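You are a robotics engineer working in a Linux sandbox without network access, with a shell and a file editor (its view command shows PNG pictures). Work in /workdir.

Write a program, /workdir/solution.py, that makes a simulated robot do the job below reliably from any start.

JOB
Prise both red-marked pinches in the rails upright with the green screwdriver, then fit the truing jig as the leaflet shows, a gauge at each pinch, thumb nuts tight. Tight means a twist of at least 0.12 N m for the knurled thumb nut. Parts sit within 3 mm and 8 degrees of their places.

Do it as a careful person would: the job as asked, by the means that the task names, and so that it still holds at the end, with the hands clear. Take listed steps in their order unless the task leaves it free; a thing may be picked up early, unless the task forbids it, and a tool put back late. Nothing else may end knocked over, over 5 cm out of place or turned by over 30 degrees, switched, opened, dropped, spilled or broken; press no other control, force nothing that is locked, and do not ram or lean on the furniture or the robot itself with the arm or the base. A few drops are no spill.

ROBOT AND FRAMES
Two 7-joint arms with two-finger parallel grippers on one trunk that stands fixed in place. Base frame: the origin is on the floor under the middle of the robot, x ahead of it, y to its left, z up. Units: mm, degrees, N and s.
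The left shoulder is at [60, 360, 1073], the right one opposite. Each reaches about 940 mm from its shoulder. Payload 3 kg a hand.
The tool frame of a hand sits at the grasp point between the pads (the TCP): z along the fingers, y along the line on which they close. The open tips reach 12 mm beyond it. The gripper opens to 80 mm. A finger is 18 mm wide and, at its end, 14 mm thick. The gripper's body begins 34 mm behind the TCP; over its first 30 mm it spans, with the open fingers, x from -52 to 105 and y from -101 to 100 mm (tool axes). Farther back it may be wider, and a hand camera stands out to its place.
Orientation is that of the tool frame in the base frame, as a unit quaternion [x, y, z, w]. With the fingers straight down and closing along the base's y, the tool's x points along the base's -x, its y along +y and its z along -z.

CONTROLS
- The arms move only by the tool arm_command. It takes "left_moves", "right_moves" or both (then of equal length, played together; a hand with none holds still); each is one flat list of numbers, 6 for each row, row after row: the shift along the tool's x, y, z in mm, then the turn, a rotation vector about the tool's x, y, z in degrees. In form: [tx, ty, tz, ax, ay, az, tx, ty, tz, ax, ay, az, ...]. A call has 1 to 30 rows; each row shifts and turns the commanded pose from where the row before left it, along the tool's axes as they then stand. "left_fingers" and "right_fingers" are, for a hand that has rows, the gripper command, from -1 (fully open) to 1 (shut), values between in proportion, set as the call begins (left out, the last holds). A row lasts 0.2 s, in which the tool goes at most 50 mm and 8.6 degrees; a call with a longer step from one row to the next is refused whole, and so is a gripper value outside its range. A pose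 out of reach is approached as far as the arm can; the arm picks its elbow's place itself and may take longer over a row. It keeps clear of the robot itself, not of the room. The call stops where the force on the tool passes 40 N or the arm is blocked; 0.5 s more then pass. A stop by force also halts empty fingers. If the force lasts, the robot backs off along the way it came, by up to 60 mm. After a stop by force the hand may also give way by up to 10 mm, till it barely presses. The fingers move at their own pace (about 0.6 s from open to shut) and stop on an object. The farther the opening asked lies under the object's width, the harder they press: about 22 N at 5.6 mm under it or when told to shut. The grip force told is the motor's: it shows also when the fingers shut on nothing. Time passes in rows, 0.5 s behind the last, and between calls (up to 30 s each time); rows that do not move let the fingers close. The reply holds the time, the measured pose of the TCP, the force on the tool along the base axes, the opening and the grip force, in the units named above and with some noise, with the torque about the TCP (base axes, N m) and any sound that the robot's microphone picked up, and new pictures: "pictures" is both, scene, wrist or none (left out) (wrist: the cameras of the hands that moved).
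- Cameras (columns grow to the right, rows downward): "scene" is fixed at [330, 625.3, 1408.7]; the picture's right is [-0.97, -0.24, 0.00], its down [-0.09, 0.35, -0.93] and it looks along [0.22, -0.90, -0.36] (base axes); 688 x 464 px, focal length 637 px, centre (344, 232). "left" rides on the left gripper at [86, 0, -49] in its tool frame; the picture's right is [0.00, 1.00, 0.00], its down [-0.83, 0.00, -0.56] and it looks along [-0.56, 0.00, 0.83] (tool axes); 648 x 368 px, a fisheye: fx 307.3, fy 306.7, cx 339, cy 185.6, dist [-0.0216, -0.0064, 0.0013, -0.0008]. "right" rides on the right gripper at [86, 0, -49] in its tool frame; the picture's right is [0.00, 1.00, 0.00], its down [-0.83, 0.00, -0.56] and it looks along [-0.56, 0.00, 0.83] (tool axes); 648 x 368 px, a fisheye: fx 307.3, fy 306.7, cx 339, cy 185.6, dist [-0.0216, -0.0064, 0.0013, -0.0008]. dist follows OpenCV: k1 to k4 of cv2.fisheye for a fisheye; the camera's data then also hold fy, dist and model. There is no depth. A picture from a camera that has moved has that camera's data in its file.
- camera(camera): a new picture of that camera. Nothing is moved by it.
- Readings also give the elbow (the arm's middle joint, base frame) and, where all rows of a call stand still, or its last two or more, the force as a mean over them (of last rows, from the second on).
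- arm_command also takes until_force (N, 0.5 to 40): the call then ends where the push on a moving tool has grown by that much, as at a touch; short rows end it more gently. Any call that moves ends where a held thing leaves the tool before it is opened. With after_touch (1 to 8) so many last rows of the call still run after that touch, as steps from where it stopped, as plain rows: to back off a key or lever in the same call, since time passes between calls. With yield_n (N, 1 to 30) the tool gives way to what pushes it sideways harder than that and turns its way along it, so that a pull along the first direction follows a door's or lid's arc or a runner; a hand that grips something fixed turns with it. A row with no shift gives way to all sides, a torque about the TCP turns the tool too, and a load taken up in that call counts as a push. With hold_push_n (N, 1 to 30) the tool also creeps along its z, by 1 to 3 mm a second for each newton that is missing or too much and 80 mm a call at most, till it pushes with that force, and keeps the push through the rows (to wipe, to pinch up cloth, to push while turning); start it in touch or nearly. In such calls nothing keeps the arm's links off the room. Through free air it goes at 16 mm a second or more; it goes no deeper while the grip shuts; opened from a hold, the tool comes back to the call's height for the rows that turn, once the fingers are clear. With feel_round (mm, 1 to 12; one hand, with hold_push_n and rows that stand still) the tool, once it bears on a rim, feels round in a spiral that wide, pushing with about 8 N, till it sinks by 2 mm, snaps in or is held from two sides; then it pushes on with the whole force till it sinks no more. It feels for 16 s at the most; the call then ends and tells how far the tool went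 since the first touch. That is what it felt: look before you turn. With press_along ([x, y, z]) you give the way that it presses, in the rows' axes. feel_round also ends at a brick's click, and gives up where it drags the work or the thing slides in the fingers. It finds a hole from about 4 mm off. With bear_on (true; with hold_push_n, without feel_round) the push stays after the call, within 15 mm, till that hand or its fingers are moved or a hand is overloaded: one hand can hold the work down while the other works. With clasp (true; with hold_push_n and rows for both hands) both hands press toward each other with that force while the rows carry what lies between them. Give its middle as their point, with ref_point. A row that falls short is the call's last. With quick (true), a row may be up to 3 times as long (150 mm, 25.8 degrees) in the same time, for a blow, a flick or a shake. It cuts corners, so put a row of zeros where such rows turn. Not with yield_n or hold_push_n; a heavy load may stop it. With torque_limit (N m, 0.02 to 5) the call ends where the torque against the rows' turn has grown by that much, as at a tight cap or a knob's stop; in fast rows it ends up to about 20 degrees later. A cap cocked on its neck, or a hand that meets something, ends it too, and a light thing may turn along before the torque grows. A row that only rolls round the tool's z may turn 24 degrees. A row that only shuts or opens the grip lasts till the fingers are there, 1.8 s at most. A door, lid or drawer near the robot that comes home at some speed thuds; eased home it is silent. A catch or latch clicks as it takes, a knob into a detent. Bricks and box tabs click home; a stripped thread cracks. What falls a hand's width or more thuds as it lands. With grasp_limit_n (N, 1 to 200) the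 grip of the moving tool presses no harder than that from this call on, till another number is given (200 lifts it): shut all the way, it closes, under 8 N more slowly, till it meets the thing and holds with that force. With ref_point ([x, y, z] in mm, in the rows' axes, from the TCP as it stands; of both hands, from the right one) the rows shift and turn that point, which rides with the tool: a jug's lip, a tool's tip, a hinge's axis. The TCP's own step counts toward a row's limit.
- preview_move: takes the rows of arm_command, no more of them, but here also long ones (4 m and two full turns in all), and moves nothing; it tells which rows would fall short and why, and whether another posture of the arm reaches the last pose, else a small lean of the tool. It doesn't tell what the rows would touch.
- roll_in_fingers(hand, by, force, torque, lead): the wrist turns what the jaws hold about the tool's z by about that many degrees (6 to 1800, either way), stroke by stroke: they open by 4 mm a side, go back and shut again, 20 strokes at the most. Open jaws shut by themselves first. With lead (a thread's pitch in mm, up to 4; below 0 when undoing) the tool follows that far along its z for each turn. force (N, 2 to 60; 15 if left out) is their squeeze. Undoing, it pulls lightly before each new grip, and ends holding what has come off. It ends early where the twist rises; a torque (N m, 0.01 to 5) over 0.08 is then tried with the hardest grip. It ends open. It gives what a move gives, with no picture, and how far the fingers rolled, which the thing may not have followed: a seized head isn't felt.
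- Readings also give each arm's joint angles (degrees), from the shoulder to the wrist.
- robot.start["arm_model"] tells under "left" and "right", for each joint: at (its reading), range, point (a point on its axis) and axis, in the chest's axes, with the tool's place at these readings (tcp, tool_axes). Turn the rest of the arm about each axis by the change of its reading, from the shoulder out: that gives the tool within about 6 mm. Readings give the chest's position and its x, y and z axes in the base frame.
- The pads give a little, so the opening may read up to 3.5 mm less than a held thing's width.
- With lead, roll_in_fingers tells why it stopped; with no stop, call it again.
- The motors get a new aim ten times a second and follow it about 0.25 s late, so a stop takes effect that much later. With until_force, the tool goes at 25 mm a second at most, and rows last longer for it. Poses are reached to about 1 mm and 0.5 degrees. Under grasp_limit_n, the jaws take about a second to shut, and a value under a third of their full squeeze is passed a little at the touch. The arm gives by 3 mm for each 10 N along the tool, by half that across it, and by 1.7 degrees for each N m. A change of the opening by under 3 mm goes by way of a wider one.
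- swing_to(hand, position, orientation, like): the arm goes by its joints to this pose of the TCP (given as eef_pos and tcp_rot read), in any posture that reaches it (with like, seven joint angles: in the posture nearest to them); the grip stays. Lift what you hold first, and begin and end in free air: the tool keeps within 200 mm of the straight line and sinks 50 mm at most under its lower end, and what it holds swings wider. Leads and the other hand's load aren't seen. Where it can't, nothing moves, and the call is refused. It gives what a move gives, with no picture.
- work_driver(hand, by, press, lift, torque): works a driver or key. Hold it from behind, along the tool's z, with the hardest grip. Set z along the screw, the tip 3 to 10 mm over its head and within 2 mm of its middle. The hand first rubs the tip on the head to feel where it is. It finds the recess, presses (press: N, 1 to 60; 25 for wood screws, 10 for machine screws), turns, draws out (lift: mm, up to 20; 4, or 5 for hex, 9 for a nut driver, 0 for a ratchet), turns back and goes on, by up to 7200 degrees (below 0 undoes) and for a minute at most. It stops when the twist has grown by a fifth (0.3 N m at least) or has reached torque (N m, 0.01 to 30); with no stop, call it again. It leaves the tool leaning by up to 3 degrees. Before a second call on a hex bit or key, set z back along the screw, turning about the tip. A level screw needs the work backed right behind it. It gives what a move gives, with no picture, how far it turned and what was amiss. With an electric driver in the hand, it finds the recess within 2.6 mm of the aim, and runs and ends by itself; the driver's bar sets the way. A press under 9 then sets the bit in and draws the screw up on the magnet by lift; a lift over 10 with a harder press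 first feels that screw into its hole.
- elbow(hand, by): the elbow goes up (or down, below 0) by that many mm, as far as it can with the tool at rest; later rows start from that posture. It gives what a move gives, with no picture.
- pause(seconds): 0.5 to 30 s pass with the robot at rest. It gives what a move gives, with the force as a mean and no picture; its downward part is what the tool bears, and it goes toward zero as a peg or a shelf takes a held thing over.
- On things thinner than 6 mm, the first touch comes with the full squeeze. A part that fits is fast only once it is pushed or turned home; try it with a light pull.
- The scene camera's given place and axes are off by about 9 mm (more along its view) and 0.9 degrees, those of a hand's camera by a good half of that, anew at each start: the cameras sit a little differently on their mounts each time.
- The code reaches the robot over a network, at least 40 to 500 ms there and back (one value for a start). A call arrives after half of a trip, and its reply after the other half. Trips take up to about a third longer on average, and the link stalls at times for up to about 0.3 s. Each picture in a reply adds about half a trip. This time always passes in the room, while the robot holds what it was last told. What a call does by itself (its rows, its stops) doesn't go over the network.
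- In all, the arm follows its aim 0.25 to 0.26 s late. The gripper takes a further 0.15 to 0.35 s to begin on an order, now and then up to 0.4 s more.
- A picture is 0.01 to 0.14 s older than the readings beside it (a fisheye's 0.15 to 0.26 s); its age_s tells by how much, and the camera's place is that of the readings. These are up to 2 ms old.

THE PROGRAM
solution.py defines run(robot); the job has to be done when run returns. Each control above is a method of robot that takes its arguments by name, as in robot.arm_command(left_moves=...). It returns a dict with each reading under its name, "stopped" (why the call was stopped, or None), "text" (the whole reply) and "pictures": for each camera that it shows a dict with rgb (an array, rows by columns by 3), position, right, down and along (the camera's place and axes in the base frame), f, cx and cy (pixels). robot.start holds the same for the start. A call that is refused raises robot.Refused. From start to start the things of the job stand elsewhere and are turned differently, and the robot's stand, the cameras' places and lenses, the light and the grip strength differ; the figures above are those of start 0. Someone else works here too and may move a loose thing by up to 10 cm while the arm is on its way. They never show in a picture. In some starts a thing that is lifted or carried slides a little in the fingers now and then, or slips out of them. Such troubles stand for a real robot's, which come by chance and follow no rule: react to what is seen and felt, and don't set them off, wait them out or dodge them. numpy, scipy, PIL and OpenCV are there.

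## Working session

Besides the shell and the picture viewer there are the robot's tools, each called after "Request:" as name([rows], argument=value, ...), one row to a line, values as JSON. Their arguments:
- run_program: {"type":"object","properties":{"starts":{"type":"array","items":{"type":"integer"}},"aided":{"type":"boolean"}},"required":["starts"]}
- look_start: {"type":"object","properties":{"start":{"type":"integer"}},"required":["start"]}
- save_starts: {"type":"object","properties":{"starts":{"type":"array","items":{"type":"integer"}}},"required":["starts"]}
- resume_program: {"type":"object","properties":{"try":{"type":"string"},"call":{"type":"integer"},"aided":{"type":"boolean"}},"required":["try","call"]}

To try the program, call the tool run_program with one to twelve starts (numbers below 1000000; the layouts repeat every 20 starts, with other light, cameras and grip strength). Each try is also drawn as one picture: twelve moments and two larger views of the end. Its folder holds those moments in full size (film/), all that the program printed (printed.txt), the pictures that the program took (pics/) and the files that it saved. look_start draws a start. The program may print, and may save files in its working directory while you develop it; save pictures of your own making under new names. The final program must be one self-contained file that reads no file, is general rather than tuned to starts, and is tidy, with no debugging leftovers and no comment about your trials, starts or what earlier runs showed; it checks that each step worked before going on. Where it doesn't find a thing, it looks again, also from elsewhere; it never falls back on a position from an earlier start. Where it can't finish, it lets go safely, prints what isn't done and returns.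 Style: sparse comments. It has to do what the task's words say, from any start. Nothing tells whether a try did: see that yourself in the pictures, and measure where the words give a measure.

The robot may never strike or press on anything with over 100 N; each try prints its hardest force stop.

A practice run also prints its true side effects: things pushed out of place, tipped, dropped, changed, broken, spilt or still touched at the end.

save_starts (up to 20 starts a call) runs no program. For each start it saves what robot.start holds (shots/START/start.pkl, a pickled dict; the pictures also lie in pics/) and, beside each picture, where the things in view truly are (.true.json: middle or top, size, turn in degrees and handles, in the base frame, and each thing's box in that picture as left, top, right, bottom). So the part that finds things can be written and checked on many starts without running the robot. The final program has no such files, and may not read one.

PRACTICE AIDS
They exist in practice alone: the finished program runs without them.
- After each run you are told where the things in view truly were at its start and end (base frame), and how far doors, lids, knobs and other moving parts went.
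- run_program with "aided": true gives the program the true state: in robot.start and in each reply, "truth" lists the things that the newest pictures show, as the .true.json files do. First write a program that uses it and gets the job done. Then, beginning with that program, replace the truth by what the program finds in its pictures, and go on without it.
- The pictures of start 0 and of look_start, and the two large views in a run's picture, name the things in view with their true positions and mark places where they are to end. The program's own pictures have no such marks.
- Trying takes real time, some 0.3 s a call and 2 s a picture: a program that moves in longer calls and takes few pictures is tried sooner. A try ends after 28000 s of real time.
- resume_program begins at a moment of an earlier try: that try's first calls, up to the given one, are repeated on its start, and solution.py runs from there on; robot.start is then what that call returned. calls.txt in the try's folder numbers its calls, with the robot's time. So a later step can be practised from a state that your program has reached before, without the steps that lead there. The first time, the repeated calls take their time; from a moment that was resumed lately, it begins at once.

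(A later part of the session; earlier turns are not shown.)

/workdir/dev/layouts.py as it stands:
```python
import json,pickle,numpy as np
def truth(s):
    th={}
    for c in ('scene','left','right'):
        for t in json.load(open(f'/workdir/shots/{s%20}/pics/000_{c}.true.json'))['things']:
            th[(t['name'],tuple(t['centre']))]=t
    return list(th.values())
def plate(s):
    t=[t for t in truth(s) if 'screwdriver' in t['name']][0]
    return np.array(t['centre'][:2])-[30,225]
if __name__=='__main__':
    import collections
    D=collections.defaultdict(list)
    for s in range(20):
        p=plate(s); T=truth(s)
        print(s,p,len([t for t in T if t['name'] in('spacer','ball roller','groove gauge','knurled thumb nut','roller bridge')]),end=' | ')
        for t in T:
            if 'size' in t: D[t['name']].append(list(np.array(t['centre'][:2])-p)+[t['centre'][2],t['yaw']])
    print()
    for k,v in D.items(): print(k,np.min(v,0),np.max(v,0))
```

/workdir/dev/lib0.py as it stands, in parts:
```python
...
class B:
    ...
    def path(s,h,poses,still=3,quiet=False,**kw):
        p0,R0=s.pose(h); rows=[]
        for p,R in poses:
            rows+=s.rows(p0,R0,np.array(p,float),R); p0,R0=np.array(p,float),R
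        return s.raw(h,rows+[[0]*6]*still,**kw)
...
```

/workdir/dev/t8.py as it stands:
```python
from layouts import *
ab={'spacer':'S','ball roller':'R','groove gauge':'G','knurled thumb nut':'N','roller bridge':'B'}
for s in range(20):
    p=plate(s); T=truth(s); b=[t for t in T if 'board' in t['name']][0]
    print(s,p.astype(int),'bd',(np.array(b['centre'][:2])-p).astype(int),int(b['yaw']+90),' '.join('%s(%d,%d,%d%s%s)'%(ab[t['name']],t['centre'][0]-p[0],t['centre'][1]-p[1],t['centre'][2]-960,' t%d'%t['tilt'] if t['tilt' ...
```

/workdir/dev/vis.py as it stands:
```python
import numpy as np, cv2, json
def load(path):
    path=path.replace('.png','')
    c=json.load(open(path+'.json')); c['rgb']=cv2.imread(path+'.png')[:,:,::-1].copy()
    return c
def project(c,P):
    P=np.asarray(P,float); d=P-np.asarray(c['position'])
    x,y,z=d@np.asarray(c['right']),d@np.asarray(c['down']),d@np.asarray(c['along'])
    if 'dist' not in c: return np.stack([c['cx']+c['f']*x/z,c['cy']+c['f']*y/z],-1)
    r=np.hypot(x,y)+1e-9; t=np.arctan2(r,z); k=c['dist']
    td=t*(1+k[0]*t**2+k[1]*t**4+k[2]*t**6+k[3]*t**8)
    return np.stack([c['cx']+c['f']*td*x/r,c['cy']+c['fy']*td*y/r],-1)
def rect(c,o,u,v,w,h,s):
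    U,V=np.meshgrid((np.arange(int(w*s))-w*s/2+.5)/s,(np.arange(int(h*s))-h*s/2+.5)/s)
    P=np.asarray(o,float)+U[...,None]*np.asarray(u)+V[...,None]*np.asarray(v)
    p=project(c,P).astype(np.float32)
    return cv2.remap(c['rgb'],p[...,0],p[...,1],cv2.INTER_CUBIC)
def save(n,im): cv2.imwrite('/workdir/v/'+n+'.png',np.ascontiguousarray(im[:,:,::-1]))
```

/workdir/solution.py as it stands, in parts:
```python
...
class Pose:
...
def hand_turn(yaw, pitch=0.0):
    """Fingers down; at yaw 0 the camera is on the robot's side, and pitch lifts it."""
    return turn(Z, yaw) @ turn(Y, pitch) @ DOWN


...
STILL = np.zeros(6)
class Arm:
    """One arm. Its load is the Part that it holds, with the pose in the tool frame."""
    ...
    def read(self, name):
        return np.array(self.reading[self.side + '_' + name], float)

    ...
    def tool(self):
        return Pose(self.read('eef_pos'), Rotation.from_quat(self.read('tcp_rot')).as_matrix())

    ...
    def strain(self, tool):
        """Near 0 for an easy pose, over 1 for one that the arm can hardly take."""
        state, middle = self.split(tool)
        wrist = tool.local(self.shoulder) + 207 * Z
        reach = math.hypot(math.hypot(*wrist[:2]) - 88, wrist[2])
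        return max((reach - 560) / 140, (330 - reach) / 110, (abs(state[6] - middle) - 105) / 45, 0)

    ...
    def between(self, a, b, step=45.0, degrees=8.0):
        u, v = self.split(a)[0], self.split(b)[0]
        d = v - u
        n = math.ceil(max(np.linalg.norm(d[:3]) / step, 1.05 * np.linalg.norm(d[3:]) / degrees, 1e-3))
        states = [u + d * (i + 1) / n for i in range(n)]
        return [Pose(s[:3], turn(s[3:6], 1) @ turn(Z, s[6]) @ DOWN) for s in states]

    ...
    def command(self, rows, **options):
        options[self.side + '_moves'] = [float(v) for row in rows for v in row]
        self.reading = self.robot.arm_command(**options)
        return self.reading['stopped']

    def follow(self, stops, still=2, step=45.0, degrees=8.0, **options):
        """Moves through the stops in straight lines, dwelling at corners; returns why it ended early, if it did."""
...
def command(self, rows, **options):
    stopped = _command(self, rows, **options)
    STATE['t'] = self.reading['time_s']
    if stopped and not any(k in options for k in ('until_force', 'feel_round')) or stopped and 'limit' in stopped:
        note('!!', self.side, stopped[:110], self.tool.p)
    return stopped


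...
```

```bash
cd /workdir; cat runs/016_start24/log.txt | cut -c1-220; cat runs/016_start24/printed.txt
```

```text
   7 overview [0.3 0.4 0.1] [530.8  -1.  993.9]
  29 calibrate left True [540.1   0.7 972.9] 0.06775666163819052 [ 0.6 -0.9 -3.9 -0.4 -0.  -0.1]
  86 calibrate right True [540.    0.4 972.7] -0.04407879277533594 [-0.5 -1.8  5.   0.2 -0.1  0.1]
 116 fixed [ 0.4  0.1  0.4 -0.1 -0.3  0.7] {'plate': (array([0., 0., 0.]), -0.0), 'leaflet': (array([ 97. , -26.7, -12. ]), -0.6), 'stand': (array([ 29.8, 225.6, -12. ]), -0.5), 'driver': (array([ 29.8, 225.6,  -4. ]), -
 116 parts 10 shots 30
 116     bridge [-76.9 219.   -7.5] 0 0.79 TRUE[-0.3 -0.5 -0.4] t0
 116     roller [-92.  -13.9  -6.5] 0 0.64 TRUE[ 0.  -0.6 -0.4] t0
 116     roller [-113.9  125.1   -6.5] 0 0.7 TRUE[-0.2 -0.6 -0.4] t0
 116     thumb nut [  25.7 -134.3    7.5] 0 0.41 TRUE[ 0.5 -1.  -0.4] t0
 116     gauge [  24.3 -209.5   14. ] 0 0.46 TRUE[-0.1  0.1 -0.4] t0
 116     thumb nut [ -14.3 -279.9   14.5] 0 0.41 TRUE[-0.5 -0.5 -0.4] t0
 116     gauge [  25.6 -279.3   14. ] 0 0.35 TRUE[-0.4 -0.1 -0.4] t0
 116     spacer [-65.  -95.8  -8. ] 0 0.59 TRUE[ 0.2 -0.6  0.1] t0
 116     spacer [-124.9 -116.8   -8. ] 0 0.56 TRUE[ 0.  -0.7  0.1] t0
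 116     spacer [ 127.4 -291.9   -8. ] 0 0.64 TRUE[-0.1 -0.4  0.1] t0
 138 driver grip 40
 167 no route right [100.3 -23.6 216.6] 0.7044766933329161
 167 no route right [ 65.  -60.  222.3] 0.9310017983210197
 174 driver -0.09 [ 0.4 -0.2  1.8] [ 0.2  0.2 -1.2] 
 182 floor [ 0.4 58.8  4.3] True
 188 wedged [ 2.3 83.3  9.2] True
 191 lean 14 [ 4.8 84.   9. ] M 0.70 F 12.8 None
 193 lean 3 [ 2.3 84.9  6.3] M -0.00 F 10.5 None
 196 lean 17 [ 5.1 84.6  7.4] M 0.75 F 13.5 None
 198 lean 5 [ 2.6 84.7  2.7] M 0.05 F 10.7 None
 201 lean 22 [ 5.1 84.4  4.8] M 0.98 F 13.5 None
 204 lean 6 [ 2.7 84.5  2.2] M 0.02 F 10.1 None
 207 lean 22 [ 5.  84.2  3.4] M 0.91 F 11.7 None
 210 lean 0 [ 2.  84.4  1.6] M -0.11 F 11.0 None
 222 floor [  0.1 -58.3   1.7] True
 228 wedged [ -2.5 -84.8   8.8] True
 231 lean 14 [ -3.9 -84.5   8.8] M -0.70 F 12.7 None
 233 lean 3 [ -1.9 -85.5   5.6] M 0.03 F 11.1 None
 236 lean 17 [ -4.3 -85.1   6.8] M -1.04 F 12.4 None
 238 lean 5 [ -2.2 -85.5   2.2] M 0.07 F 11.3 None
 241 lean 22 [ -4.3 -85.5   4.7] M -0.98 F 11.5 None
 244 lean 6 [ -2.3 -85.4   2.2] M 0.07 F 12.0 None
 247 lean 22 [ -4.6 -84.5   3.4] M -1.28 F 10.8 None
 250 lean 0 [ -1.5 -84.8   1.5] M 0.16 F 8.0 None
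 264 stow 0 0 3.5 [ 0.1  0.1 98.5]
 268 stow 1.3 0 3.5 [ 1.8 -0.6 98.5]
 273 stow -1.3 0 -12.1 [-2.2 -0.2 82.9]
 279 stow -1.2 [-0.6 -0.9 -1.2]
 291 pinch  {'near': -0.9, 'far ': -1.1}
 297 pinch  {'far ': -1.1, 'near': -0.9}
 310 inspect gauge right [  24.2 -209.6   14. ] 0 0.5 TRUE[-0.1  0.2 -0.4] t0
 310   grasp right 1.5 [ 0.  0.  0. 91.] [0.  0.  7.2] 28.0 True
 318   hover 0.25 [-0.1  0.7  0. ]
 326   picked 0.6 False 15.4 [-0.3 -0.   7.8]
 330   load 0.05 [ 0.5  0.  -0. ] 0.12 [-1.  0.  1.] 0.9 TRUE[-0.  -0.1  0.5] t0
 337   down -0.4 of 13.0 [-0.  -0.6]
 347   sits gauge 0.22 [-0.7 -0.1 -0.4] 1.9 TRUE[-0.2 -0.5  0.5] t0
 356 inspect gauge right [  25.  -279.1   14. ] 0 0.32 TRUE[ 0.2 -0.2 -0.4] t0
 356   grasp right 3.3 [ 0.   0.   0.  91.3] [0.  0.  7.2] 22.0 True
 362   hover 0.22 [0.8 0.3 0. ]
 371   picked -0.8 False 15.7 [ 0.7 -0.   6.4]
 373   load -0.02 [-0.  0. -0.] 0.04 [-1.  -0.   0.6] 1.0 TRUE[ 0.4 -0.  -0.1] t0
 377   down -0.3 of 13.0 [-0.1  0. ]
 386   sits gauge 0.35 [ 0.1  0.1 -0.3] 1.2 TRUE[ 0.  -0.4  0.5] t0
 392 inspect spacer right [-65.  -96.1  -8. ] 0 0.57 TRUE[ 0.1 -0.4  0.1] t0
 392   grasp right 2.0 [ 0.  0.  0. 15.] [-2.5  0.   9.5] 32.0 True
 400   hover 0.58 [ 0.1 -0.   0. ]
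 409   picked 0.1 False 17.8 [-2.4  0.   9.9]
 412   load 0.12 [ 1.2 -0.   0. ] 0.16 [ 6.  -0.  -2.9] 3.8 TRUE[-0.3 -0.1  0.1] t0
 418   down 0.1 of 47.0 [-0.5 -0.1]
 427   sits spacer 0.41 [-0.1 -0.1  0.4] 4.0 TRUE[ 0.2 -0.3 -0.2] t0
 433 inspect spacer right [-124.9 -117.1   -8. ] 0 0.61 TRUE[ 0.  -0.4  0.1] t0
 433   grasp right 0.7 [0. 0. 0. 0.] [0.  0.  9.5] 32.0 True
 439   hover 0.59 [ 0.2 -0.3  0. ]
 446   picked -0.9 False 18.5 [0.3 0.  8.6]
 450   load 0.22 [ 0.6 -0.  -0. ] 0.31 [ 4.3  0.  -2.3] 3.5 TRUE[-0.3 -0.4 -0.4] t0
 460   down 1.2 of 47.0 [0.4 0.1]
 469   sits spacer 0.41 [-0.2 -0.6  0.1] 2.8 TRUE[0.3 0.2 0.1] t0
 476 inspect roller right [-91.9 -14.1  -6.5] 0 0.59 TRUE[-0.1 -0.4 -0.4] t0
 476   grasp right 0.7 [0. 0. 0. 0.] [0.  0.  8.7] 47.0 True
 481   hover 0.58 [-0.1 -0.3  0. ]
 491   picked 0.2 False 33.9 [-0.1  0.   8.9]
 494   load 0.41 [ 0.5 -0.  -0. ] 0.45 [ 2.1  0.  -0.7] 1.6 TRUE[-0.6  0.3 -0.3] t0
 500   down 18.6 of 39.0 [0.2 0.4]
 507   feel -0.4 [-0.1 -0.4]
 515   sits roller 0.38 [-0.3 -0.2  0.3] 0.7 TRUE[ 0.4 -0.2 -0.7] t0
 525 inspect roller right [-114.   125.    -6.5] 0 0.56 TRUE[-0.1 -0.5 -0.4] t0
 525   grasp right 0.3 [  0.   0.   0. 180.] [0.  0.  8.7] 47.0 True
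 529   hover 0.56 [-0.4 -0.2  0. ]
 537   picked -0.5 False 34.1 [-0.4 -0.   8.2]
 541   load 0.38 [ 1.2  0.  -0. ] 0.41 [ 3.3  0.  -1.2] 1.5 TRUE[-0.3  0.4  0.1] t0
 550   down 18.4 of 39.0 [-0.1 -0. ]
 557   feel -0.7 [-1.3 -0.8]
 567   sits roller 0.38 [-0.4 -0.3  0.4] 0.9 TRUE[ 0.4 -0.1 -0.8] t0
 571 !! right stopped in row 9 (right hand): the arm was blocked (forearm on something outside); the commanded pose is now t [ 536.2 -206.6 1042.5]
 571 go right 3 stopped in row 9 (right hand): the arm was blocked (forearm on something outside); the commanded pose is now the measured one
 574 !! right stopped in row 5 (right hand): the arm was blocked (forearm on something outside); the commanded pose is now t [ 570.7 -252.1 1035.3]
 574 go right 1 stopped in row 5 (right hand): the arm was blocked (forearm on something outside); the commanded pose is now the measured one
 576 !! right stopped in row 2 (right hand): the arm was blocked (forearm on something outside); the commanded pose is now t [ 577.4 -265.2 1035.9]
 576 go right 1 stopped in row 2 (right hand): the arm was blocked (forearm on something outside); the commanded pose is now the measured one
 579 !! right stopped in row 5 (right hand): the arm was blocked (forearm on something outside); the commanded pose is now t [ 596.8 -238.6 1024.4]
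 579 go right 1 stopped in row 5 (right hand): the arm was blocked (forearm on something outside); the commanded pose is now the measured one
 583 !! right stopped in row 5 (right hand): the arm was blocked (forearm on something outside); the commanded pose is now t [ 597.5 -288.4 1036.6]
 583 go right 1 stopped in row 5 (right hand): the arm was blocked (forearm on something outside); the commanded pose is now the measured one
 584 !! right stopped in row 1 (right hand): the arm was blocked (forearm on something outside); the commanded pose is now t [ 597.4 -289.4 1036.2]
 584 go right 1 stopped in row 1 (right hand): the arm was blocked (forearm on something outside); the commanded pose is now the measured one
 586 inspect spacer right [ 127.4 -291.9   -8. ] 0 0.59 TRUE[-0.1 -0.4  0.1] t0
 586   grasp right 2.8 [ 0.  0.  0. 75.] [-2.5  0.   9.5] 32.0 True
 593   hover 0.67 [ 0.1 -0.   0. ]
 600   picked -0.4 False 19.1 [-3.3 -0.   9. ]
 605   load 0.24 [ 0.4  0.  -0. ] 0.32 [ 5.9 -0.  -3.4] 3.7 TRUE[-0.7  0.5  0. ] t0
 614   down 0.1 of 28.0 [0.4 0.2]
 625   sits spacer 0.41 [-0.1 -0.1  0.1] 0.8 TRUE[ 0.1 -0.3 -0. ] t0
 633 search spacer 0 3 []
 637 !! right stopped in row 14 (right hand): the arm was blocked (forearm on something outside); the commanded pose is now  [ 424.4 -169.6 1195.2]
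 637 go right 1 stopped in row 14 (right hand): the arm was blocked (forearm on something outside); the commanded pose is now the measured one
 639 !! right stopped in row 2 (right hand): the arm was blocked; the commanded pose is now the measured one [ 424.8 -170.7 1197.3]
 648 !! right stopped in row 7 (right hand): the arm was blocked (forearm on something outside); the commanded pose is now t [ 411.3 -195.3 1294.1]
 648 go right 2 stopped in row 7 (right hand): the arm was blocked (forearm on something outside); the commanded pose is now the measured one
 649 !! right stopped in row 4 (right hand): the arm was blocked (forearm on something outside); the commanded pose is now t [ 408.2 -200.1 1299.1]
 653 !! left stopped in row 3 (right hand): the arm was blocked (forearm on something outside); the commanded pose is now t [ 529.8   98.7 1121.2]
 653 go left 1 stopped in row 3 (right hand): the arm was blocked (forearm on something outside); the commanded pose is now the measured one
 663 !! right stopped in row 2 (right hand): the arm was blocked; the commanded pose is now the measured one [ 408.2 -199.6 1298.5]
 663 go right 1 stopped in row 2 (right hand): the arm was blocked; the commanded pose is now the measured one
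 664 !! right stopped in row 2 (right hand): the arm was blocked (forearm on something outside); the commanded pose is now t [ 409.4 -198.4 1296.3]
 664 go right 1 stopped in row 2 (right hand): the arm was blocked (forearm on something outside); the commanded pose is now the measured one
 680 search spacer 130 8 [(array([ 52.8, -21.9,  -2. ]), 0.37)]
 698 inspect spacer right [ 56.1 -18.4   1.2] 73 0.38 TRUE[-33.   18.1   3. ] t0
 698   grasp right 11.9 [-0.2 10.   0.   1. ] [5. 0. 5.] 32.0 False
 714   hover 0.07 [2.2 1.6 0. ]
 729 inspect spacer right [ 53.3 -19.4  -2. ] 90 0.24 TRUE[-30.2  19.1   6.1] t0
 737 search spacer 0 3 []
 740 !! right stopped in row 6 (right hand): the arm was blocked (forearm on something outside); the commanded pose is now t [ 447.9 -133.5 1107.8]
 740 go right 1 stopped in row 6 (right hand): the arm was blocked (forearm on something outside); the commanded pose is now the measured one
 742 !! right stopped in row 3 (right hand): the arm was blocked (forearm on something outside); the commanded pose is now t [ 448.1 -133.8 1119.1]
 762 search spacer 130 5 [(array([ 52.9, -21. ,  -2. ]), 0.38)]
 782 inspect spacer right [ 57.4 -14.2   5.6] 74 0.34 TRUE[-34.4  13.8  -1.5] t0
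 782   grasp right 9.6 [-0.3 10.   0.   1.7] [-0. -0.  5.] 32.0 False
 791   hover 0.09 [-4.2  1.   0. ]
 805 inspect spacer right [ 53.5 -18.5  -2. ] 90 0.24 TRUE[-30.4  18.1   6.1] t0
 813 search spacer 0 3 []
 815 !! right stopped in row 7 (right hand): the arm was blocked (forearm on something outside); the commanded pose is now t [ 448.5 -131.8 1111.2]
 815 go right 1 stopped in row 7 (right hand): the arm was blocked (forearm on something outside); the commanded pose is now the measured one
 818 !! right stopped in row 2 (right hand): the arm was blocked (forearm on something outside); the commanded pose is now t [ 448.1 -131.2 1119.2]
 837 search spacer 130 5 [(array([  49.2, -124.6,   -2. ]), 0.61)]
 852 inspect spacer right [  52.5 -119.5   -2. ] 90 0.27 TRUE[-29.4 119.1   6.1] t0
 860 search spacer 0 3 []
 871 search spacer 130 5 [(array([  55.7, -224.1,   -2. ]), 0.43)]
 884 inspect spacer right [  54.6 -224.9   12.3] 77 0.31 TRUE[-14.4 -97.5 -20.2] t180
 884   grasp right 8.8 [  0.6 -20.    0.    1.8] [ 5. -0.  5.] 32.0 False
 894   hover -0.17 [-3.4 -0.8  0. ]
 905 inspect spacer right [  60.8 -227.2   -0.7] 68 0.26 TRUE[-20.6 -95.2  -7.2] t180
 911 !! right stopped in row 7 (right hand): the arm was blocked (forearm on something outside); the commanded pose is now t [ 500.8 -274.2 1083.9]
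 911 go right 1 stopped in row 7 (right hand): the arm was blocked (forearm on something outside); the commanded pose is now the measured one
 916 search spacer 0 3 [(array([  44.1, -321.9,   10.8]), 0.3)]
 921 !! right stopped in row 7 (right hand): the arm was blocked (forearm on something outside); the commanded pose is now t [ 536.4 -307.6 1057.1]
 921 go right 1 stopped in row 7 (right hand): the arm was blocked (forearm on something outside); the commanded pose is now the measured one
 925 !! right stopped in row 4 (right hand): the arm was blocked (forearm on something outside); the commanded pose is now t [ 521.5 -308.  1049.4]
 925 go right 1 stopped in row 4 (right hand): the arm was blocked (forearm on something outside); the commanded pose is now the measured one
 927 inspect spacer right [  40.9 -322.    -8. ] 0 0.37 TRUE[-0.6 -0.4  0.1] t180
 927   grasp right 1.9 [ 0.  0.  0. 90.] [-5.  -0.   9.5] 32.0 True
 931   hover 0.57 [0.  0.2 0. ]
 941   picked -0.7 False 18.2 [-5.8  0.   8.9]
 945   load 0.4 [ 0.9  0.  -0. ] 0.42 [ 2.6  0.  -0.8] 1.1 TRUE[ 0.1 -0.1  0.2] t180
 953   down 8.0 of 28.0 [0.7 0.5]
 959   feel -0.5 [-1. -0.]
 968   sits spacer 0.37 [-0.1 -0.5  0.6] 3.6 TRUE[ 0.2  0.2 -0.5] t180
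 972 !! right stopped in row 12 (right hand): the arm was blocked (forearm on something outside); the commanded pose is now  [ 437.5 -143.1 1162.8]
 972 go right 1 stopped in row 12 (right hand): the arm was blocked (forearm on something outside); the commanded pose is now the measured one
 975 !! right stopped in row 12 (right hand): the arm was blocked (forearm on something outside); the commanded pose is now  [ 420.2 -186.5 1299.8]
 984 inspect bridge left [-77.1 219.   -7.5] 0 0.77 TRUE[-0.1 -0.5 -0.4] t0
 984   grasp left 5.1 [  0.    0.    0.  -19.5] [0.  0.  9.5] 80 False
 987 !! right stopped in row 2 (right hand): the arm was blocked; the commanded pose is now the measured one [ 416.7 -188.6 1298.5]
 987 go right 1 stopped in row 2 (right hand): the arm was blocked; the commanded pose is now the measured one
 989 !! right stopped in row 4 (right hand): the arm was blocked (forearm on something outside); the commanded pose is now t [ 412.6 -198.1 1299.5]
 997   hover 0.87 [0.1 0.1 0. ]
1004   picked 0.0 False 71.9 [0.3 0.  9.4]
1009   set down [-73.9 207.7  -7.5] 0 0 [-0.3 -0.5 -0. ]
1014 !! right stopped in row 2 (right hand): the arm was blocked (forearm on something outside); the commanded pose is now t [ 409.7 -205.5 1298.5]
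1014 go right 1 stopped in row 2 (right hand): the arm was blocked (forearm on something outside); the commanded pose is now the measured one
1016 !! right stopped in row 2 (right hand): the arm was blocked (forearm on something outside); the commanded pose is now t [ 410.6 -206.1 1298.6]
1027 inspect bridge left [-73.6 208.2  -7.5] 0 0.71 TRUE[-0.6 -0.6 -0.4] t0
1027   grasp left 5.6 [0.  0.  0.  0.2] [0.  0.  9.5] 80 False
1030 !! right stopped in row 2 (right hand): the arm was blocked (forearm on something outside); the commanded pose is now t [ 407.2 -213.2 1297.8]
1030 go right 1 stopped in row 2 (right hand): the arm was blocked (forearm on something outside); the commanded pose is now the measured one
1032 !! right stopped in row 4 (right hand): the arm was blocked (forearm on something outside); the commanded pose is now t [ 406.2 -218.  1299.2]
1040   hover 0.83 [0.3 0.1 0. ]
1049   picked -0.4 False 71.8 [0.4 0.  9.1]
1053   set down [-73.2 208.3  -7.8] 0 0 [ 0.3  0.1 -0.3]
1060 !! right stopped in row 2 (right hand): the arm was blocked (forearm on something outside); the commanded pose is now t [ 403.4 -227.3 1298.6]
1060 go right 1 stopped in row 2 (right hand): the arm was blocked (forearm on something outside); the commanded pose is now the measured one
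1062 !! right stopped in row 4 (right hand): the arm was blocked (forearm on something outside); the commanded pose is now t [ 401.2 -232.4 1298.8]
1073 inspect bridge left [-73.2 208.7  -7.5] 0 0.68 TRUE[ 0.  -0.2 -0.4] t0
1073   grasp left 5.6 [0.  0.  0.  0.4] [0.  0.  9.5] 80 False
1076 !! right stopped in row 2 (right hand): the arm was blocked (forearm on something outside); the commanded pose is now t [ 396.5 -244.7 1298.7]
1076 go right 1 stopped in row 2 (right hand): the arm was blocked (forearm on something outside); the commanded pose is now the measured one
1079 !! right stopped in row 4 (right hand): the arm was blocked (forearm on something outside); the commanded pose is now t [ 394.3 -250.5 1298.8]
1088   hover 0.84 [-0.2 -0.1  0. ]
1096   picked -0.2 False 71.6 [-0.   0.   9.4]
1101   set down [-72.8 206.9  -7.6] 0 1 [ 0.7 -1.4 -0.1]
1107 !! right stopped in row 2 (right hand): the arm was blocked (forearm on something outside); the commanded pose is now t [ 390.3 -263.2 1298.3]
1107 go right 1 stopped in row 2 (right hand): the arm was blocked (forearm on something outside); the commanded pose is now the measured one
1109 !! right stopped in row 4 (right hand): the arm was blocked (forearm on something outside); the commanded pose is now t [ 389.  -269.9 1299.9]
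1120 inspect bridge left [-73.1 207.5  -7.5] 0 0.69 TRUE[-0.  -1.  -0.4] t0
1120   grasp left 5.6 [ 0.   0.   0.  -0.2] [0.  0.  9.5] 80 False
1123 !! right stopped in row 3 (right hand): the arm was blocked (forearm on something outside); the commanded pose is now t [ 383.8 -285.4 1297.9]
1123 go right 1 stopped in row 3 (right hand): the arm was blocked (forearm on something outside); the commanded pose is now the measured one
1126 !! right stopped in row 4 (right hand): the arm was blocked (forearm on something outside); the commanded pose is now t [ 381.6 -294.2 1299.5]
1134   hover 0.84 [-0.1  0.   0. ]
1143   picked -1.3 False 71.7 [-0.4  0.   8.1]
1147   set down [-72.7 208.6  -7.6] 0 0 [ 0.8  0.4 -0.1]
1153 !! right stopped in row 3 (right hand): the arm was blocked (forearm on something outside); the commanded pose is now t [ 375.8 -311.3 1298.7]
1153 go right 1 stopped in row 3 (right hand): the arm was blocked (forearm on something outside); the commanded pose is now the measured one
1156 !! right stopped in row 4 (right hand): the arm was blocked; the commanded pose is now the measured one [ 372.9 -322.4 1297.7]
1168 inspect bridge left [-72.4 208.9  -7.5] 0 0.74 TRUE[-0.7 -0.4 -0.4] t0
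1168   grasp left 5.5 [0.  0.  0.  0.3] [0.  0.  9.5] 80 False
1171 !! right stopped in row 3 (right hand): the arm was blocked (forearm on something outside); the commanded pose is now t [ 365.2 -338.1 1297.1]
1171 go right 1 stopped in row 3 (right hand): the arm was blocked (forearm on something outside); the commanded pose is now the measured one
1173 !! right stopped in row 4 (right hand): the arm was blocked (forearm on something outside); the commanded pose is now t [ 363.1 -345.  1300. ]
1182   hover 0.86 [-0.1  0.5  0. ]
1191   picked -0.7 False 71.9 [-0.3 -0.   8.9]
1195   set down [-74.4 208.3  -7.5] 0 0 [-0.9  0.   0. ]
1201 !! right stopped in row 2 (right hand): the arm was blocked (forearm on something outside); the commanded pose is now t [ 358.2 -357.9 1298.8]
1201 go right 1 stopped in row 2 (right hand): the arm was blocked (forearm on something outside); the commanded pose is now the measured one
1203 !! right stopped in row 4 (right hand): the arm was blocked (forearm on something outside); the commanded pose is now t [ 355.1 -362.6 1300.6]
1214 inspect bridge left [-74.5 208.9  -7.5] 0 0.69 TRUE[-0.6 -0.3 -0.4] t0
1214   grasp left 5.6 [ 0.   0.   0.  -0.1] [0.  0.  9.5] 80 False
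1217 !! right stopped in row 3 (right hand): the arm was blocked (forearm on something outside); the commanded pose is now t [ 349.8 -378.8 1300.5]
1217 go right 1 stopped in row 3 (right hand): the arm was blocked (forearm on something outside); the commanded pose is now the measured one
1218 !! right stopped in row 5 (right hand): the arm was blocked (forearm on something outside); the commanded pose is now t [ 345.6 -392.6 1300.3]
1227   hover 0.85 [-0.1  0.   0. ]
1236   picked -0.2 False 71.6 [ 0.8 -0.   9.3]
1240   set down [-72.5 207.5  -7.5] 0 0 [ 1.  -0.7 -0. ]
1246 !! right stopped in row 2 (right hand): the arm was blocked (forearm on something outside); the commanded pose is now t [ 345.1 -395.1 1298.7]
1246 go right 1 stopped in row 2 (right hand): the arm was blocked (forearm on something outside); the commanded pose is now the measured one
1248 !! right stopped in row 4 (right hand): the arm was blocked (forearm on something outside); the commanded pose is now t [ 342.4 -404.1 1300. ]
1259 inspect bridge left [-72.3 208.3  -7.5] 0 0.68 TRUE[-0.9 -0.8 -0.4] t0
1259   grasp left 5.6 [ 0.   0.   0.  -0.1] [0.  0.  9.5] 80 False
1261 !! right stopped in row 3 (right hand): the arm was blocked (forearm on something outside); the commanded pose is now t [ 336.6 -417.7 1299.4]
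1261 go right 1 stopped in row 3 (right hand): the arm was blocked (forearm on something outside); the commanded pose is now the measured one
1263 !! right stopped in row 2 (right hand): the arm was blocked (forearm on something outside); the commanded pose is now t [ 336.3 -419.1 1298.8]
1271   hover 0.81 [-0.3  0.   0. ]
1279   picked -0.2 False 71.7 [ 0.2 -0.   9.3]
1283   set down [-73.5 208.9  -7.4] 0 0 [0.  0.7 0.1]
1298 inspect bridge left [-73.7 209.3  -7.5] 0 0.66 TRUE[-0.4 -0.8 -0.4] t0
1298   grasp left 5.6 [ 0.  0.  0. -0.] [0.  0.  9.5] 80 False
1307   hover 0.86 [-0.3  0.2  0. ]
1316   picked 0.2 False 71.7 [-0.2 -0.   9.9]
1321   set down [-73.8 208.6  -7.6] 0 0 [-0.2  0.3 -0.1]
1336 inspect bridge left [-73.6 209.3  -7.5] 0 0.7 TRUE[-0.6 -0.7 -0.4] t0
1336   grasp left 5.6 [ 0.   0.   0.  -0.6] [0.  0.  9.5] 80 False
1345   hover 0.84 [-0.2  0.3  0. ]
1352   picked 0.3 False 71.9 [ 0.4 -0.   9.9]
1357   set down [-74.4 207.   -7.7] 0 0 [-0.9 -1.3 -0.3]
1372 inspect bridge left [-74.5 207.4  -7.5] 0 0.7 TRUE[-0.7 -0.9 -0.4] t0
1372   grasp left 5.6 [ 0.   0.   0.  -0.2] [0.  0.  9.5] 80 False
1381   hover 0.86 [-0.3  0.3  0. ]
1392 !! left stopped in row 8 (left hand): the held thing left the tool; the commanded pose is now the measured one [ 466.   207.6 1019. ]
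1392   picked 0.5 False 0.1 [ 0.4 -0.  10.2]
1392   lost it
1402 search bridge 0 3 [(array([-72.7, 207.3,  -7.5]), 0.67)]
1408 inspect bridge left [-72.5 207.   -7.5] 0 0.7 TRUE[-0.7 -0.5 -0.4] t0
1408   grasp left 5.6 [0.  0.  0.  4.3] [0.  0.  9.5] 80 False
1418   hover 0.88 [-0.2  0.   0. ]
1428 !! left stopped in row 8 (left hand): the held thing left the tool; the commanded pose is now the measured one [ 466.8  206.5 1016.7]
1428   picked -0.5 False 0.0 [-0.5  0.   8.9]
1428   lost it
1445 search bridge 0 3 [(array([-73.4, 207.8,  -7.5]), 0.67)]
1452 inspect bridge left [-73.1 207.6  -7.5] 0 0.75 TRUE[ 0.  -1.1 -0.4] t0
1452   grasp left 5.3 [0.  0.  0.  4.3] [0.  0.  9.5] 80 False
1461   hover 0.85 [-0.  0.  0.]
1469   picked 0.4 False 72.1 [ 0.5  0.  10. ]
1474   set down [-72.6 207.6  -7.7] 0 0 [ 0.9 -0.6 -0.2]
1481 end: real 1947 s, cpu 155 s, 203 pictures
Not done: a bridge could not be fitted
```

View /workdir/runs/016_start24/film.png

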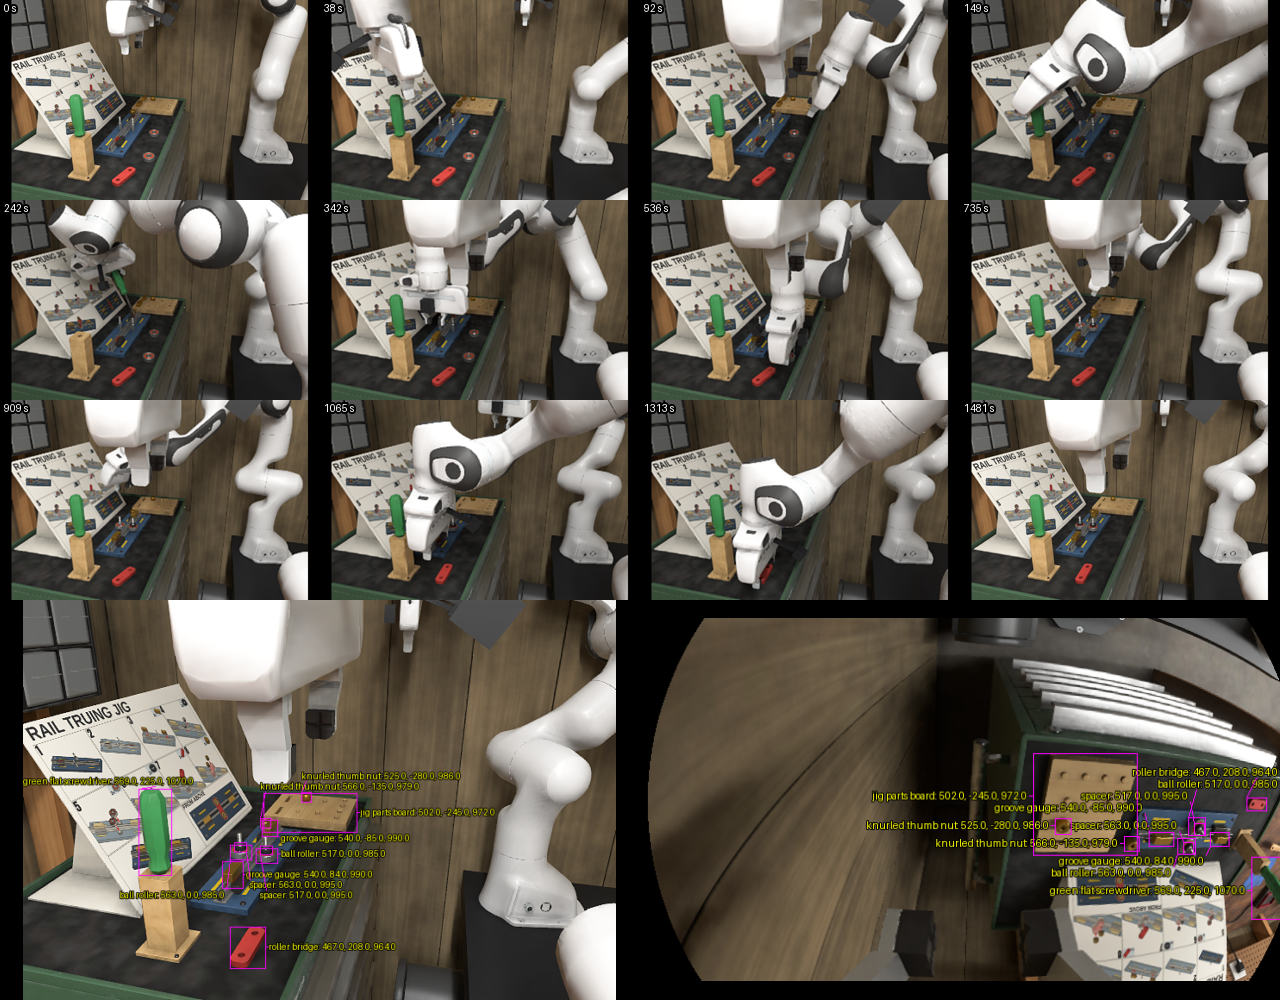

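```bash
cd /workdir; ls runs/016_start24 | head -30; head -c 1500 runs/016_start24/calls.txt; echo; grep -n " 56[0-9]\.\| 57[0-9]\." runs/016_start24/calls.txt | head -12 | cut -c1-300; python3 - <<'E'
import pickle,pprint
d=pickle.load(open('shots/0/start.pkl','rb'))
pprint.pprint(d['arm_model'],width=200)
print([k for k in d])
E
```

```text
calls.txt
driver002.pkl
film
film.png
log.txt
pics
pinch003.pkl
pinch004.pkl
printed.txt
solution.py
survey001.pkl
1 1.2 s arm_command
2 3.2 s arm_command
3 3.3 s camera
4 5.4 s arm_command
5 7.0 s arm_command
6 7.1 s camera
7 8.6 s preview_move
8 11.0 s arm_command
9 11.1 s camera
10 11.3 s preview_move
11 13.9 s arm_command
12 14.0 s camera
13 14.3 s preview_move
14 18.3 s arm_command
15 18.4 s camera
16 18.6 s preview_move
17 22.4 s arm_command
18 22.5 s camera
19 22.8 s preview_move
20 25.8 s arm_command
21 25.9 s camera
22 26.1 s preview_move
23 29.3 s arm_command
24 29.4 s camera
25 32.4 s preview_move
26 34.8 s arm_command
27 34.9 s camera
28 35.3 s preview_move
29 38.1 s arm_command
30 38.2 s camera
31 38.6 s preview_move
32 41.2 s arm_command
33 41.3 s camera
34 42.1 s preview_move
35 44.0 s arm_command
36 44.1 s camera
37 44.5 s preview_move
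38 46.3 s arm_command
39 46.4 s camera
40 46.9 s preview_move
41 48.6 s arm_command
42 48.7 s camera
43 49.1 s preview_move
44 51.9 s arm_command
45 52.0 s camera
46 52.6 s preview_move
47 56.8 s arm_command
48 56.9 s camera
49 57.5 s preview_move
50 59.7 s arm_command
51 59.8 s camera
52 60.0 s preview_move
53 65.6 s arm_command
54 65.8 s preview_move
55 69.2 s arm_command
56 69.3 s camera
57 69.6 s preview_move
58 72.2 s arm_command
59 72.3 s camera
60 72.5 s preview_move
61 75.3 s arm_command
62 75.6 s camera
63 75.8 s preview_move
64 79.6 s arm_command
65 79.7 s camera
66 79.9 s preview_move
67 83.0 s arm_command
68 83.1 s camera
69 83.3 s preview_move
70 86.5 s arm_command
71 86.6 s camera
72 89.2 s preview_move
73 91.2 s arm_command
74
370:370 561.4 s arm_command
371:371 561.7 s preview_move
372:372 563.3 s arm_command
373:373 563.4 s camera
374:374 563.8 s preview_move
375:375 567.0 s arm_command
376:376 567.1 s camera
377:377 568.3 s preview_move
378:378 571.4 s arm_command
379:379 571.6 s preview_move
380:380 574.4 s arm_command
381:381 574.5 s preview_move
{'left': {'at': [25.21, -9.97, 6.75, 97.89, 1.17, 92.01, 31.89],
          'axis': [[0.0, 0.0, -1.0], [0.426, 0.9047, 0.0], [0.1567, -0.0738, -0.9849], [0.5277, 0.8492, 0.0203], [-0.8484, 0.5281, -0.0351], [0.5285, 0.849, 0.0], [-0.0001, 0.0001, 1.0]],
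          'point': [[60.0, 360.0, 0.0], [60.0, 360.0, 0.0], [10.5, 383.3, 311.2], [79.4, 340.2, 325.4], [401.8, 137.5, 421.3], [401.8, 137.5, 421.3], [476.5, 91.0, 314.3]],
          'range': [[-164.0, 164.0], [-99.0, 99.0], [-164.0, 164.0], [6.0, 174.0], [-164.0, 164.0], [-33.0, 179.0], [-209.0, 119.0]],
          'slides': [False, False, False, False, False, False, False],
          'tcp': [476.5, 90.9, 214.3],
          'tool_axes': [[-1.0, 0.0003, -0.0001], [0.0003, 1.0, -0.0001], [0.0001, -0.0001, -1.0]]},
 'right': {'at': [5.5, -33.02, -5.24, 116.34, -2.87, 96.58, 0.78],
           'axis': [[0.0, 0.0, 1.0], [-0.0959, 0.9954, 0.0], [-0.5425, -0.0523, 0.8384], [-0.0192, 0.9986, 0.0498], [0.9933, 0.0134, 0.1144], [-0.0135, 0.9999, 0.0001], [-0.0002, 0.0001, -1.0]],
           'point': [[60.0, -360.0, 0.0], [60.0, -360.0, 0.0], [-111.4, -376.5, 264.9], [-42.1, -377.4, 309.7], [329.9, -376.5, 435.5], [329.9, -376.5, 435.5], [417.9, -375.3, 328.5]],
           'range': [[-164.0, 164.0], [-99.0, 99.0], [-164.0, 164.0], [6.0, 174.0], [-164.0, 164.0], [-33.0, 179.0], [-209.0, 119.0]],
           'slides': [False, False, False, False, False, False, False],
           'tcp': [417.9, -375.3, 228.5],
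           'tool_axes': [[-1.0, 0.0002, 0.0002], [0.0002, 1.0, 0.0001], [-0.0002, 0.0001, -1.0]]}}
['stopped', 'text', 'time_s', 'left_eef_pos', 'left_tcp_rot', 'left_contact_force', 'left_wrist_torque', 'left_opening', 'left_finger_force', 'left_joint angles', 'left_elbow', 'right_eef_pos', 'right_tcp_rot', 'right_contact_force', 'right_wrist_torque', 'right_opening', 'right_finger_force', 'right_joint angles', 'right_elbow', 'chest position', 'chest axes', 'pictures', 'arm_model']
```

```bash
cd /workdir; ls shots shots/0 shots/0/pics; cat dev/sheet.py; cat dev/dv.py; python3 dev/t8.py | cut -c1-100 | head -24
```

```text
shots:
0
1
10
11
12
13
14
15
16
17
18
19
2
3
4
5
6
7
8
9

shots/0:
pics
start.pkl

shots/0/pics:
000_left.json
000_left.png
000_left.true.json
000_right.json
000_right.png
000_right.true.json
000_scene.json
000_scene.png
000_scene.true.json
import sys,glob; sys.path.insert(0,'/workdir/dev')
from vis import *
d=sorted(glob.glob('/workdir/runs/*'))[-1] if sys.argv[1]=='last' else glob.glob('/workdir/runs/'+sys.argv[1]+'*')[0]
fs=sorted(f for f in glob.glob(d+'/pics/*.png') if '000_' not in f and 'scene' not in f)
a,b=int(sys.argv[2]),int(sys.argv[3]); cols=int(sys.argv[4]) if len(sys.argv)>4 else 3
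print(len(fs))
ims=[]
for f in fs[a:b]:
    im=np.rot90(load(f)['rgb'],2).copy(); cv2.putText(im,f.split('/')[-1][:-4],(5,360),0,.6,(0,255,0),2); ims.append(im)
while len(ims)%cols: ims.append(ims[0]*0)
im=np.vstack([np.hstack(ims[i:i+cols]) for i in range(0,len(ims),cols)])
save('a',im)
import sys,pickle,glob,time; sys.path.insert(0,'/workdir/dev')
import numpy as np
np.set_printoptions(suppress=True,linewidth=200,precision=2)
for f in sorted(glob.glob('/workdir/src/[a-y]_*.py')): exec(compile(open(f).read(),f,'exec'),globals())
MOUNT=np.array([[0,1,0],[-.8266,0,-.5629],[-.5629,0,.8266]]).T
class FakeArm:
    def __init__(s,side): s.side=side; s.mount=np.zeros(6); s.opening=40; s.balance=np.ones(3,np.float32)
def mkshot(d,arm,opening=40):
    R=np.array([d['right'],d['down'],d['along']]).T@MOUNT.T
    arm.tool=Pose(np.array(d['position'])-R@LENS,R); arm.opening=opening
    return Shot(d,arm)
def save(n,im): cv2.imwrite('/workdir/v/'+n+'.png',np.ascontiguousarray(np.clip(im,0,255).astype(np.uint8)[:,:,::-1]))
def tile(ims,cols):
    ims=list(ims)
    while len(ims)%cols: ims.append(ims[0]*0)
    return np.vstack([np.hstack(ims[i:i+cols]) for i in range(0,len(ims),cols)])
def top(shot,frame,x0,x1,y0,y1,z,s,g=0):
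    xs=np.arange(x1,x0,-1/s); ys=np.arange(y1,y0,-1/s)
    im=np.clip(shot.plan(shot.rgb,frame,xs,ys,z),0,255).astype(np.uint8)
    if g:
        for x in range(int(np.ceil(x0/g))*g,int(x1)+1,g):
            r=int(round((x1-x)*s)); cv2.line(im,(0,r),(8,r),(0,255,255)); cv2.putText(im,str(x),(9,r+4),0,.35,(0,255,255))
            for y in range(int(np.ceil(y0/g))*g,int(y1)+1,g):
                c=int(round((y1-y)*s)); im[max(r-1,0):r+1,max(c-1,0):c+1]=(0,255,255)
        for y in range(int(np.ceil(y0/g))*g,int(y1)+1,g):
            c=int(round((y1-y)*s)); cv2.putText(im,str(y),(c-12,12),0,.35,(0,255,255))
    return im
import layouts,os
def dataset(s,cal=True):
    D,T=pickle.load(open(f'/workdir/data/d{s}.pkl','rb'))
    A={h:FakeArm(h) for h in('left','right')}; S=[]
    for t,h,d,tr in D:
        d=dict(d); d['rgb']=cv2.imdecode(d['rgb'],1); x=mkshot(d,A[h],80); x.tag=t; x.truth=tr; S.append(x)
    o=np.r_[layouts.plate(s),972]; f=f'/workdir/data/cal{s}.pkl'
    if not cal: return S,Pose(o),T
    if not os.path.exists(f):
        plate,ok=calibrate([x for x in S if x.tag in('over','cal','sur')],Pose(o))
        print(s,ok,plate.p-o,round(heading(plate.R[:,0]),2),A['left'].mount,A['right'].mount)
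        pickle.dump((plate.p,plate.R,A['left'].mount,A['right'].mount),open(f,'wb'))
    p,R,A['left'].mount,A['right'].mount=pickle.load(open(f,'rb'))
    for x in S: x.remount()
    for a in A.values(): balance_colours(a,[x for x in S if x.tag=='cal'],Pose(p,R))
    return S,Pose(p-[0,0,.8],R),T
SETS=sorted(int(f.split('/d')[-1][:-4]) for f in glob.glob('/workdir/data/d[0-9]*.pkl'))
0 [590   0] bd [ -22 -238] 0 R(-26,-50,19 t5) R(-38,-149,13 t29) G(40,-203,19 y-90) G(40,-273,19 y-9
1 [540   0] bd [ -37 -245] 1 R(-138,-287,20 t18) R(47,-334,10 t17) G(24,-209,19 y-89) G(25,-279,19 y
2 [ 590 -100] bd [ -34 -262] 1 R(31,70,17) R(-88,34,5) G(27,-226,19 y-89) G(100,-322,13 y-43) N(-28,
3 [440   0] bd [ -22 -238] 0 R(-65,103,5) R(27,39,19 t5) G(40,-203,19 y-90) G(23,-324,13 y-14) N(-64
4 [540   0] bd [ -37 -245] 1 R(-114,125,5) R(-92,-14,5) G(24,-209,19 y-89) G(25,-279,19 y-89) N(26,-
5 [590   0] bd [ -22 -238] 0 R(-118,-123,5) R(-135,-319,12 t26) G(40,-203,19 y-90) G(96,-328,13 y-11
6 [440   0] bd [ -22 -238] 0 R(60,-100,12 t23) R(59,-41,12 t23) G(40,-203,19 y-90) G(151,-302,13 y89
7 [490 -50] bd [ -36 -259] -3 R(-71,24,5) R(122,-293,5) G(72,-140,13 y108) G(25,-297,19 y-93) N(-59,
8 [540   0] bd [ -22 -238] 0 R(-82,41,5) R(63,-143,5) G(76,-216,13 y95) G(40,-273,19 y-90) N(-19,-11
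9 [540   0] bd [ -22 -238] 0 R(-117,52,5) R(-110,-93,5) G(40,-203,19 y-90) G(195,-276,13 y-166) N(-2
10 [540   0] bd [ -14 -238] -3 R(-69,-110,5) R(57,-86,12 t26) G(50,-206,19 y-93) G(46,-276,19 y-93) 
11 [540 -50] bd [ -22 -238] 0 R(-110,62,5) R(114,-300,5) G(40,-203,19 y-90) G(40,-273,19 y-90) N(-11
12 [540   0] bd [ -33 -229] -1 R(-129,-225,17 t90) R(-62,-75,5) G(30,-195,19 y-91) G(114,-270,13 y10
13 [ 540 -100] bd [ -22 -238] 0 R(84,-270,5) R(40,20,17) G(66,-127,13 y-81) G(40,-273,19 y-90) N(-24
14 [490   0] bd [ -22 -238] 0 R(-116,-113,5) R(-125,-221,10 t18) G(76,-154,8 t90 y125) G(72,-326,13 
15 [490 -50] bd [ -31 -247] -6 R(-62,-133,11 t21) R(-124,-29,5) G(64,-135,13 y52) G(154,-265,13 y-24
16 [540   0] bd [ -22 -238] 0 R(41,-133,17) R(-104,-105,5) G(40,-203,19 y-90) G(94,-321,13 y-121) N(
17 [440   0] bd [ -22 -238] 0 R(-81,-331,5) R(-53,-84,14 t31) G(160,-271,13 y-4) G(103,-312,13 y-73)
18 [440 -50] bd [ -22 -238] 0 R(-84,118,5) R(0,-334,5) G(56,-144,13 y70) G(84,-329,13 y-22) N(-41,-2
19 [490 -50] bd [ -22 -238] 0 R(-9,-146,18 t114) R(-105,-68,5) G(40,-203,19 y-90) G(40,-332,13 y-67)
```

```bash
cd /workdir; python3 - <<'E'
import cv2,numpy as np
ims=[]
for s in range(20):
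    im=cv2.imread(f'shots/{s}/pics/000_right.png'); im=cv2.resize(im,None,fx=.5,fy=.5,interpolation=cv2.INTER_AREA); cv2.putText(im,str(s),(3,16),0,.6,(0,255,0),2); ims.append(im)
cv2.imwrite('v/a.png',np.vstack([np.hstack(ims[i:i+4]) for i in range(0,20,4)]))
E
```

```text
(no output)
```

View /workdir/v/a.png

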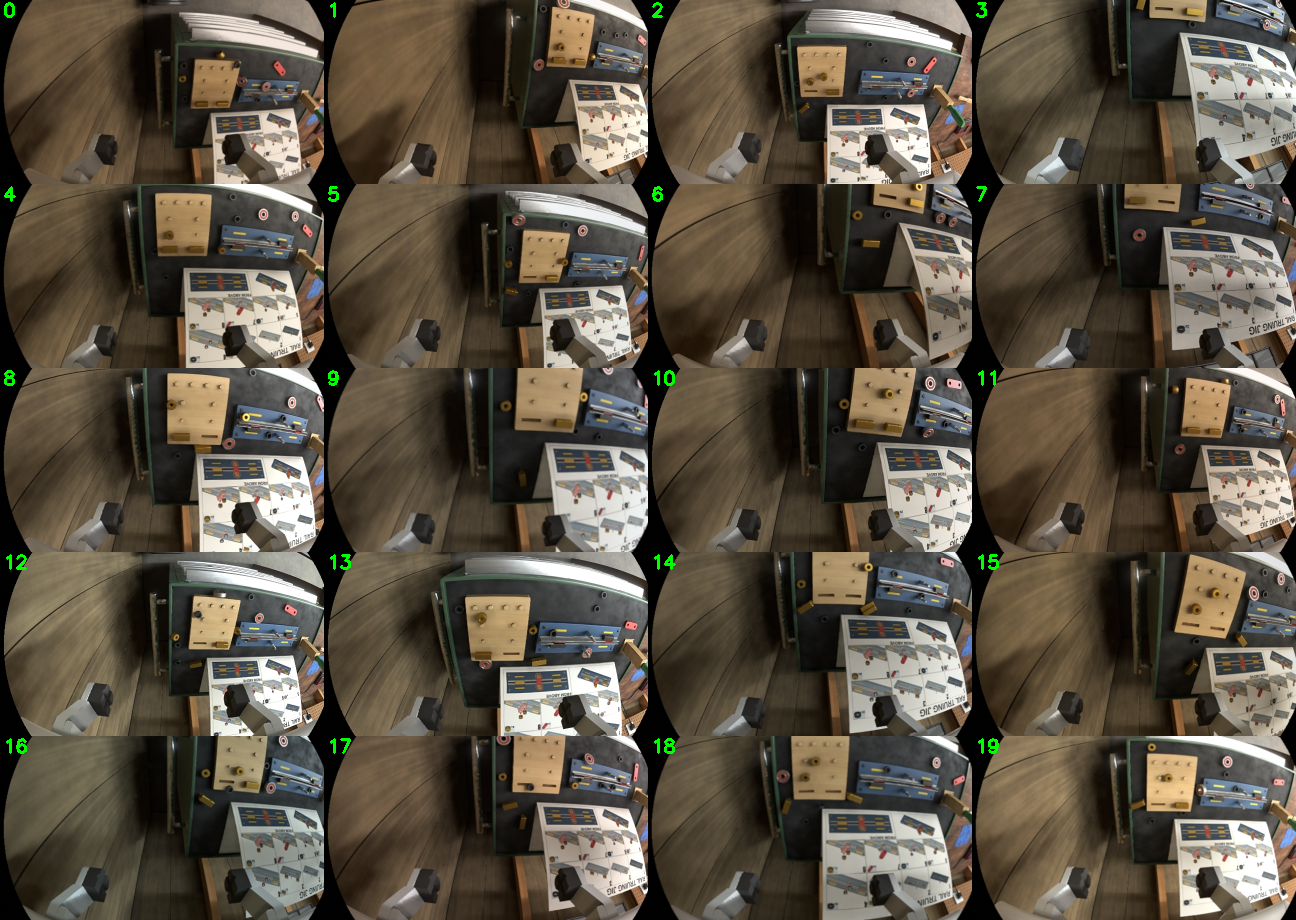

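```bash
cd /workdir; cat > dev/exp1.py <<'E'

import pickle
def run(robot):
    rng=np.random.default_rng(1); log=[]
    arm=Arm(robot,'right'); left=Arm(robot,'left'); left.follow([left.rest])
    def rec(tag,rows=None,extra=None):
        log.append((tag,arm.read('joint angles'),arm.read('elbow'),arm.tool.p,arm.tool.R,rows,extra,arm.reading['stopped'],arm.reading['time_s']))
    arm.reading=left.reading; rec('start')
    for i in range(26):
        while True:
            t=Pose([rng.uniform(300,560),rng.uniform(-380,50),rng.uniform(1240,1290)],hand_turn(rng.uniform(-180,180),rng.uniform(-20,40)))
            if arm.strain(t)<0.8: break
        poses=arm.between(arm.tool,t)
        k=6 if i%2 else 28
        for j in range(0,len(poses),k):
            rows=arm.rows(poses[j:j+k]) if j==0 else arm.rows(arm.between(arm.tool,poses[j])+poses[j+1:j+k])
            arm.command(rows+[STILL]); rec('move',np.array(rows))
        if i%5==4:
            arm.command([STILL]*10); rec('still')
            by=[60,200,-40,200,30][i//5]
            arm.reading=robot.elbow(hand='right',by=by); rec('elbow',None,(by,arm.reading['text']))
    pickle.dump((log,robot.start['arm_model'],robot.start['chest position']),open('log.pkl','wb'))
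E
cat src/[a-d]_*.py dev/exp1.py > solution.py
python3 - <<'E'
import sys; sys.path.insert(0,'dev')
from vis import *
import inspect,vis
print([n for n in dir(vis) if not n.startswith('_')])
E
```

```text
['cv2', 'json', 'load', 'np', 'project', 'rect', 'save']
```

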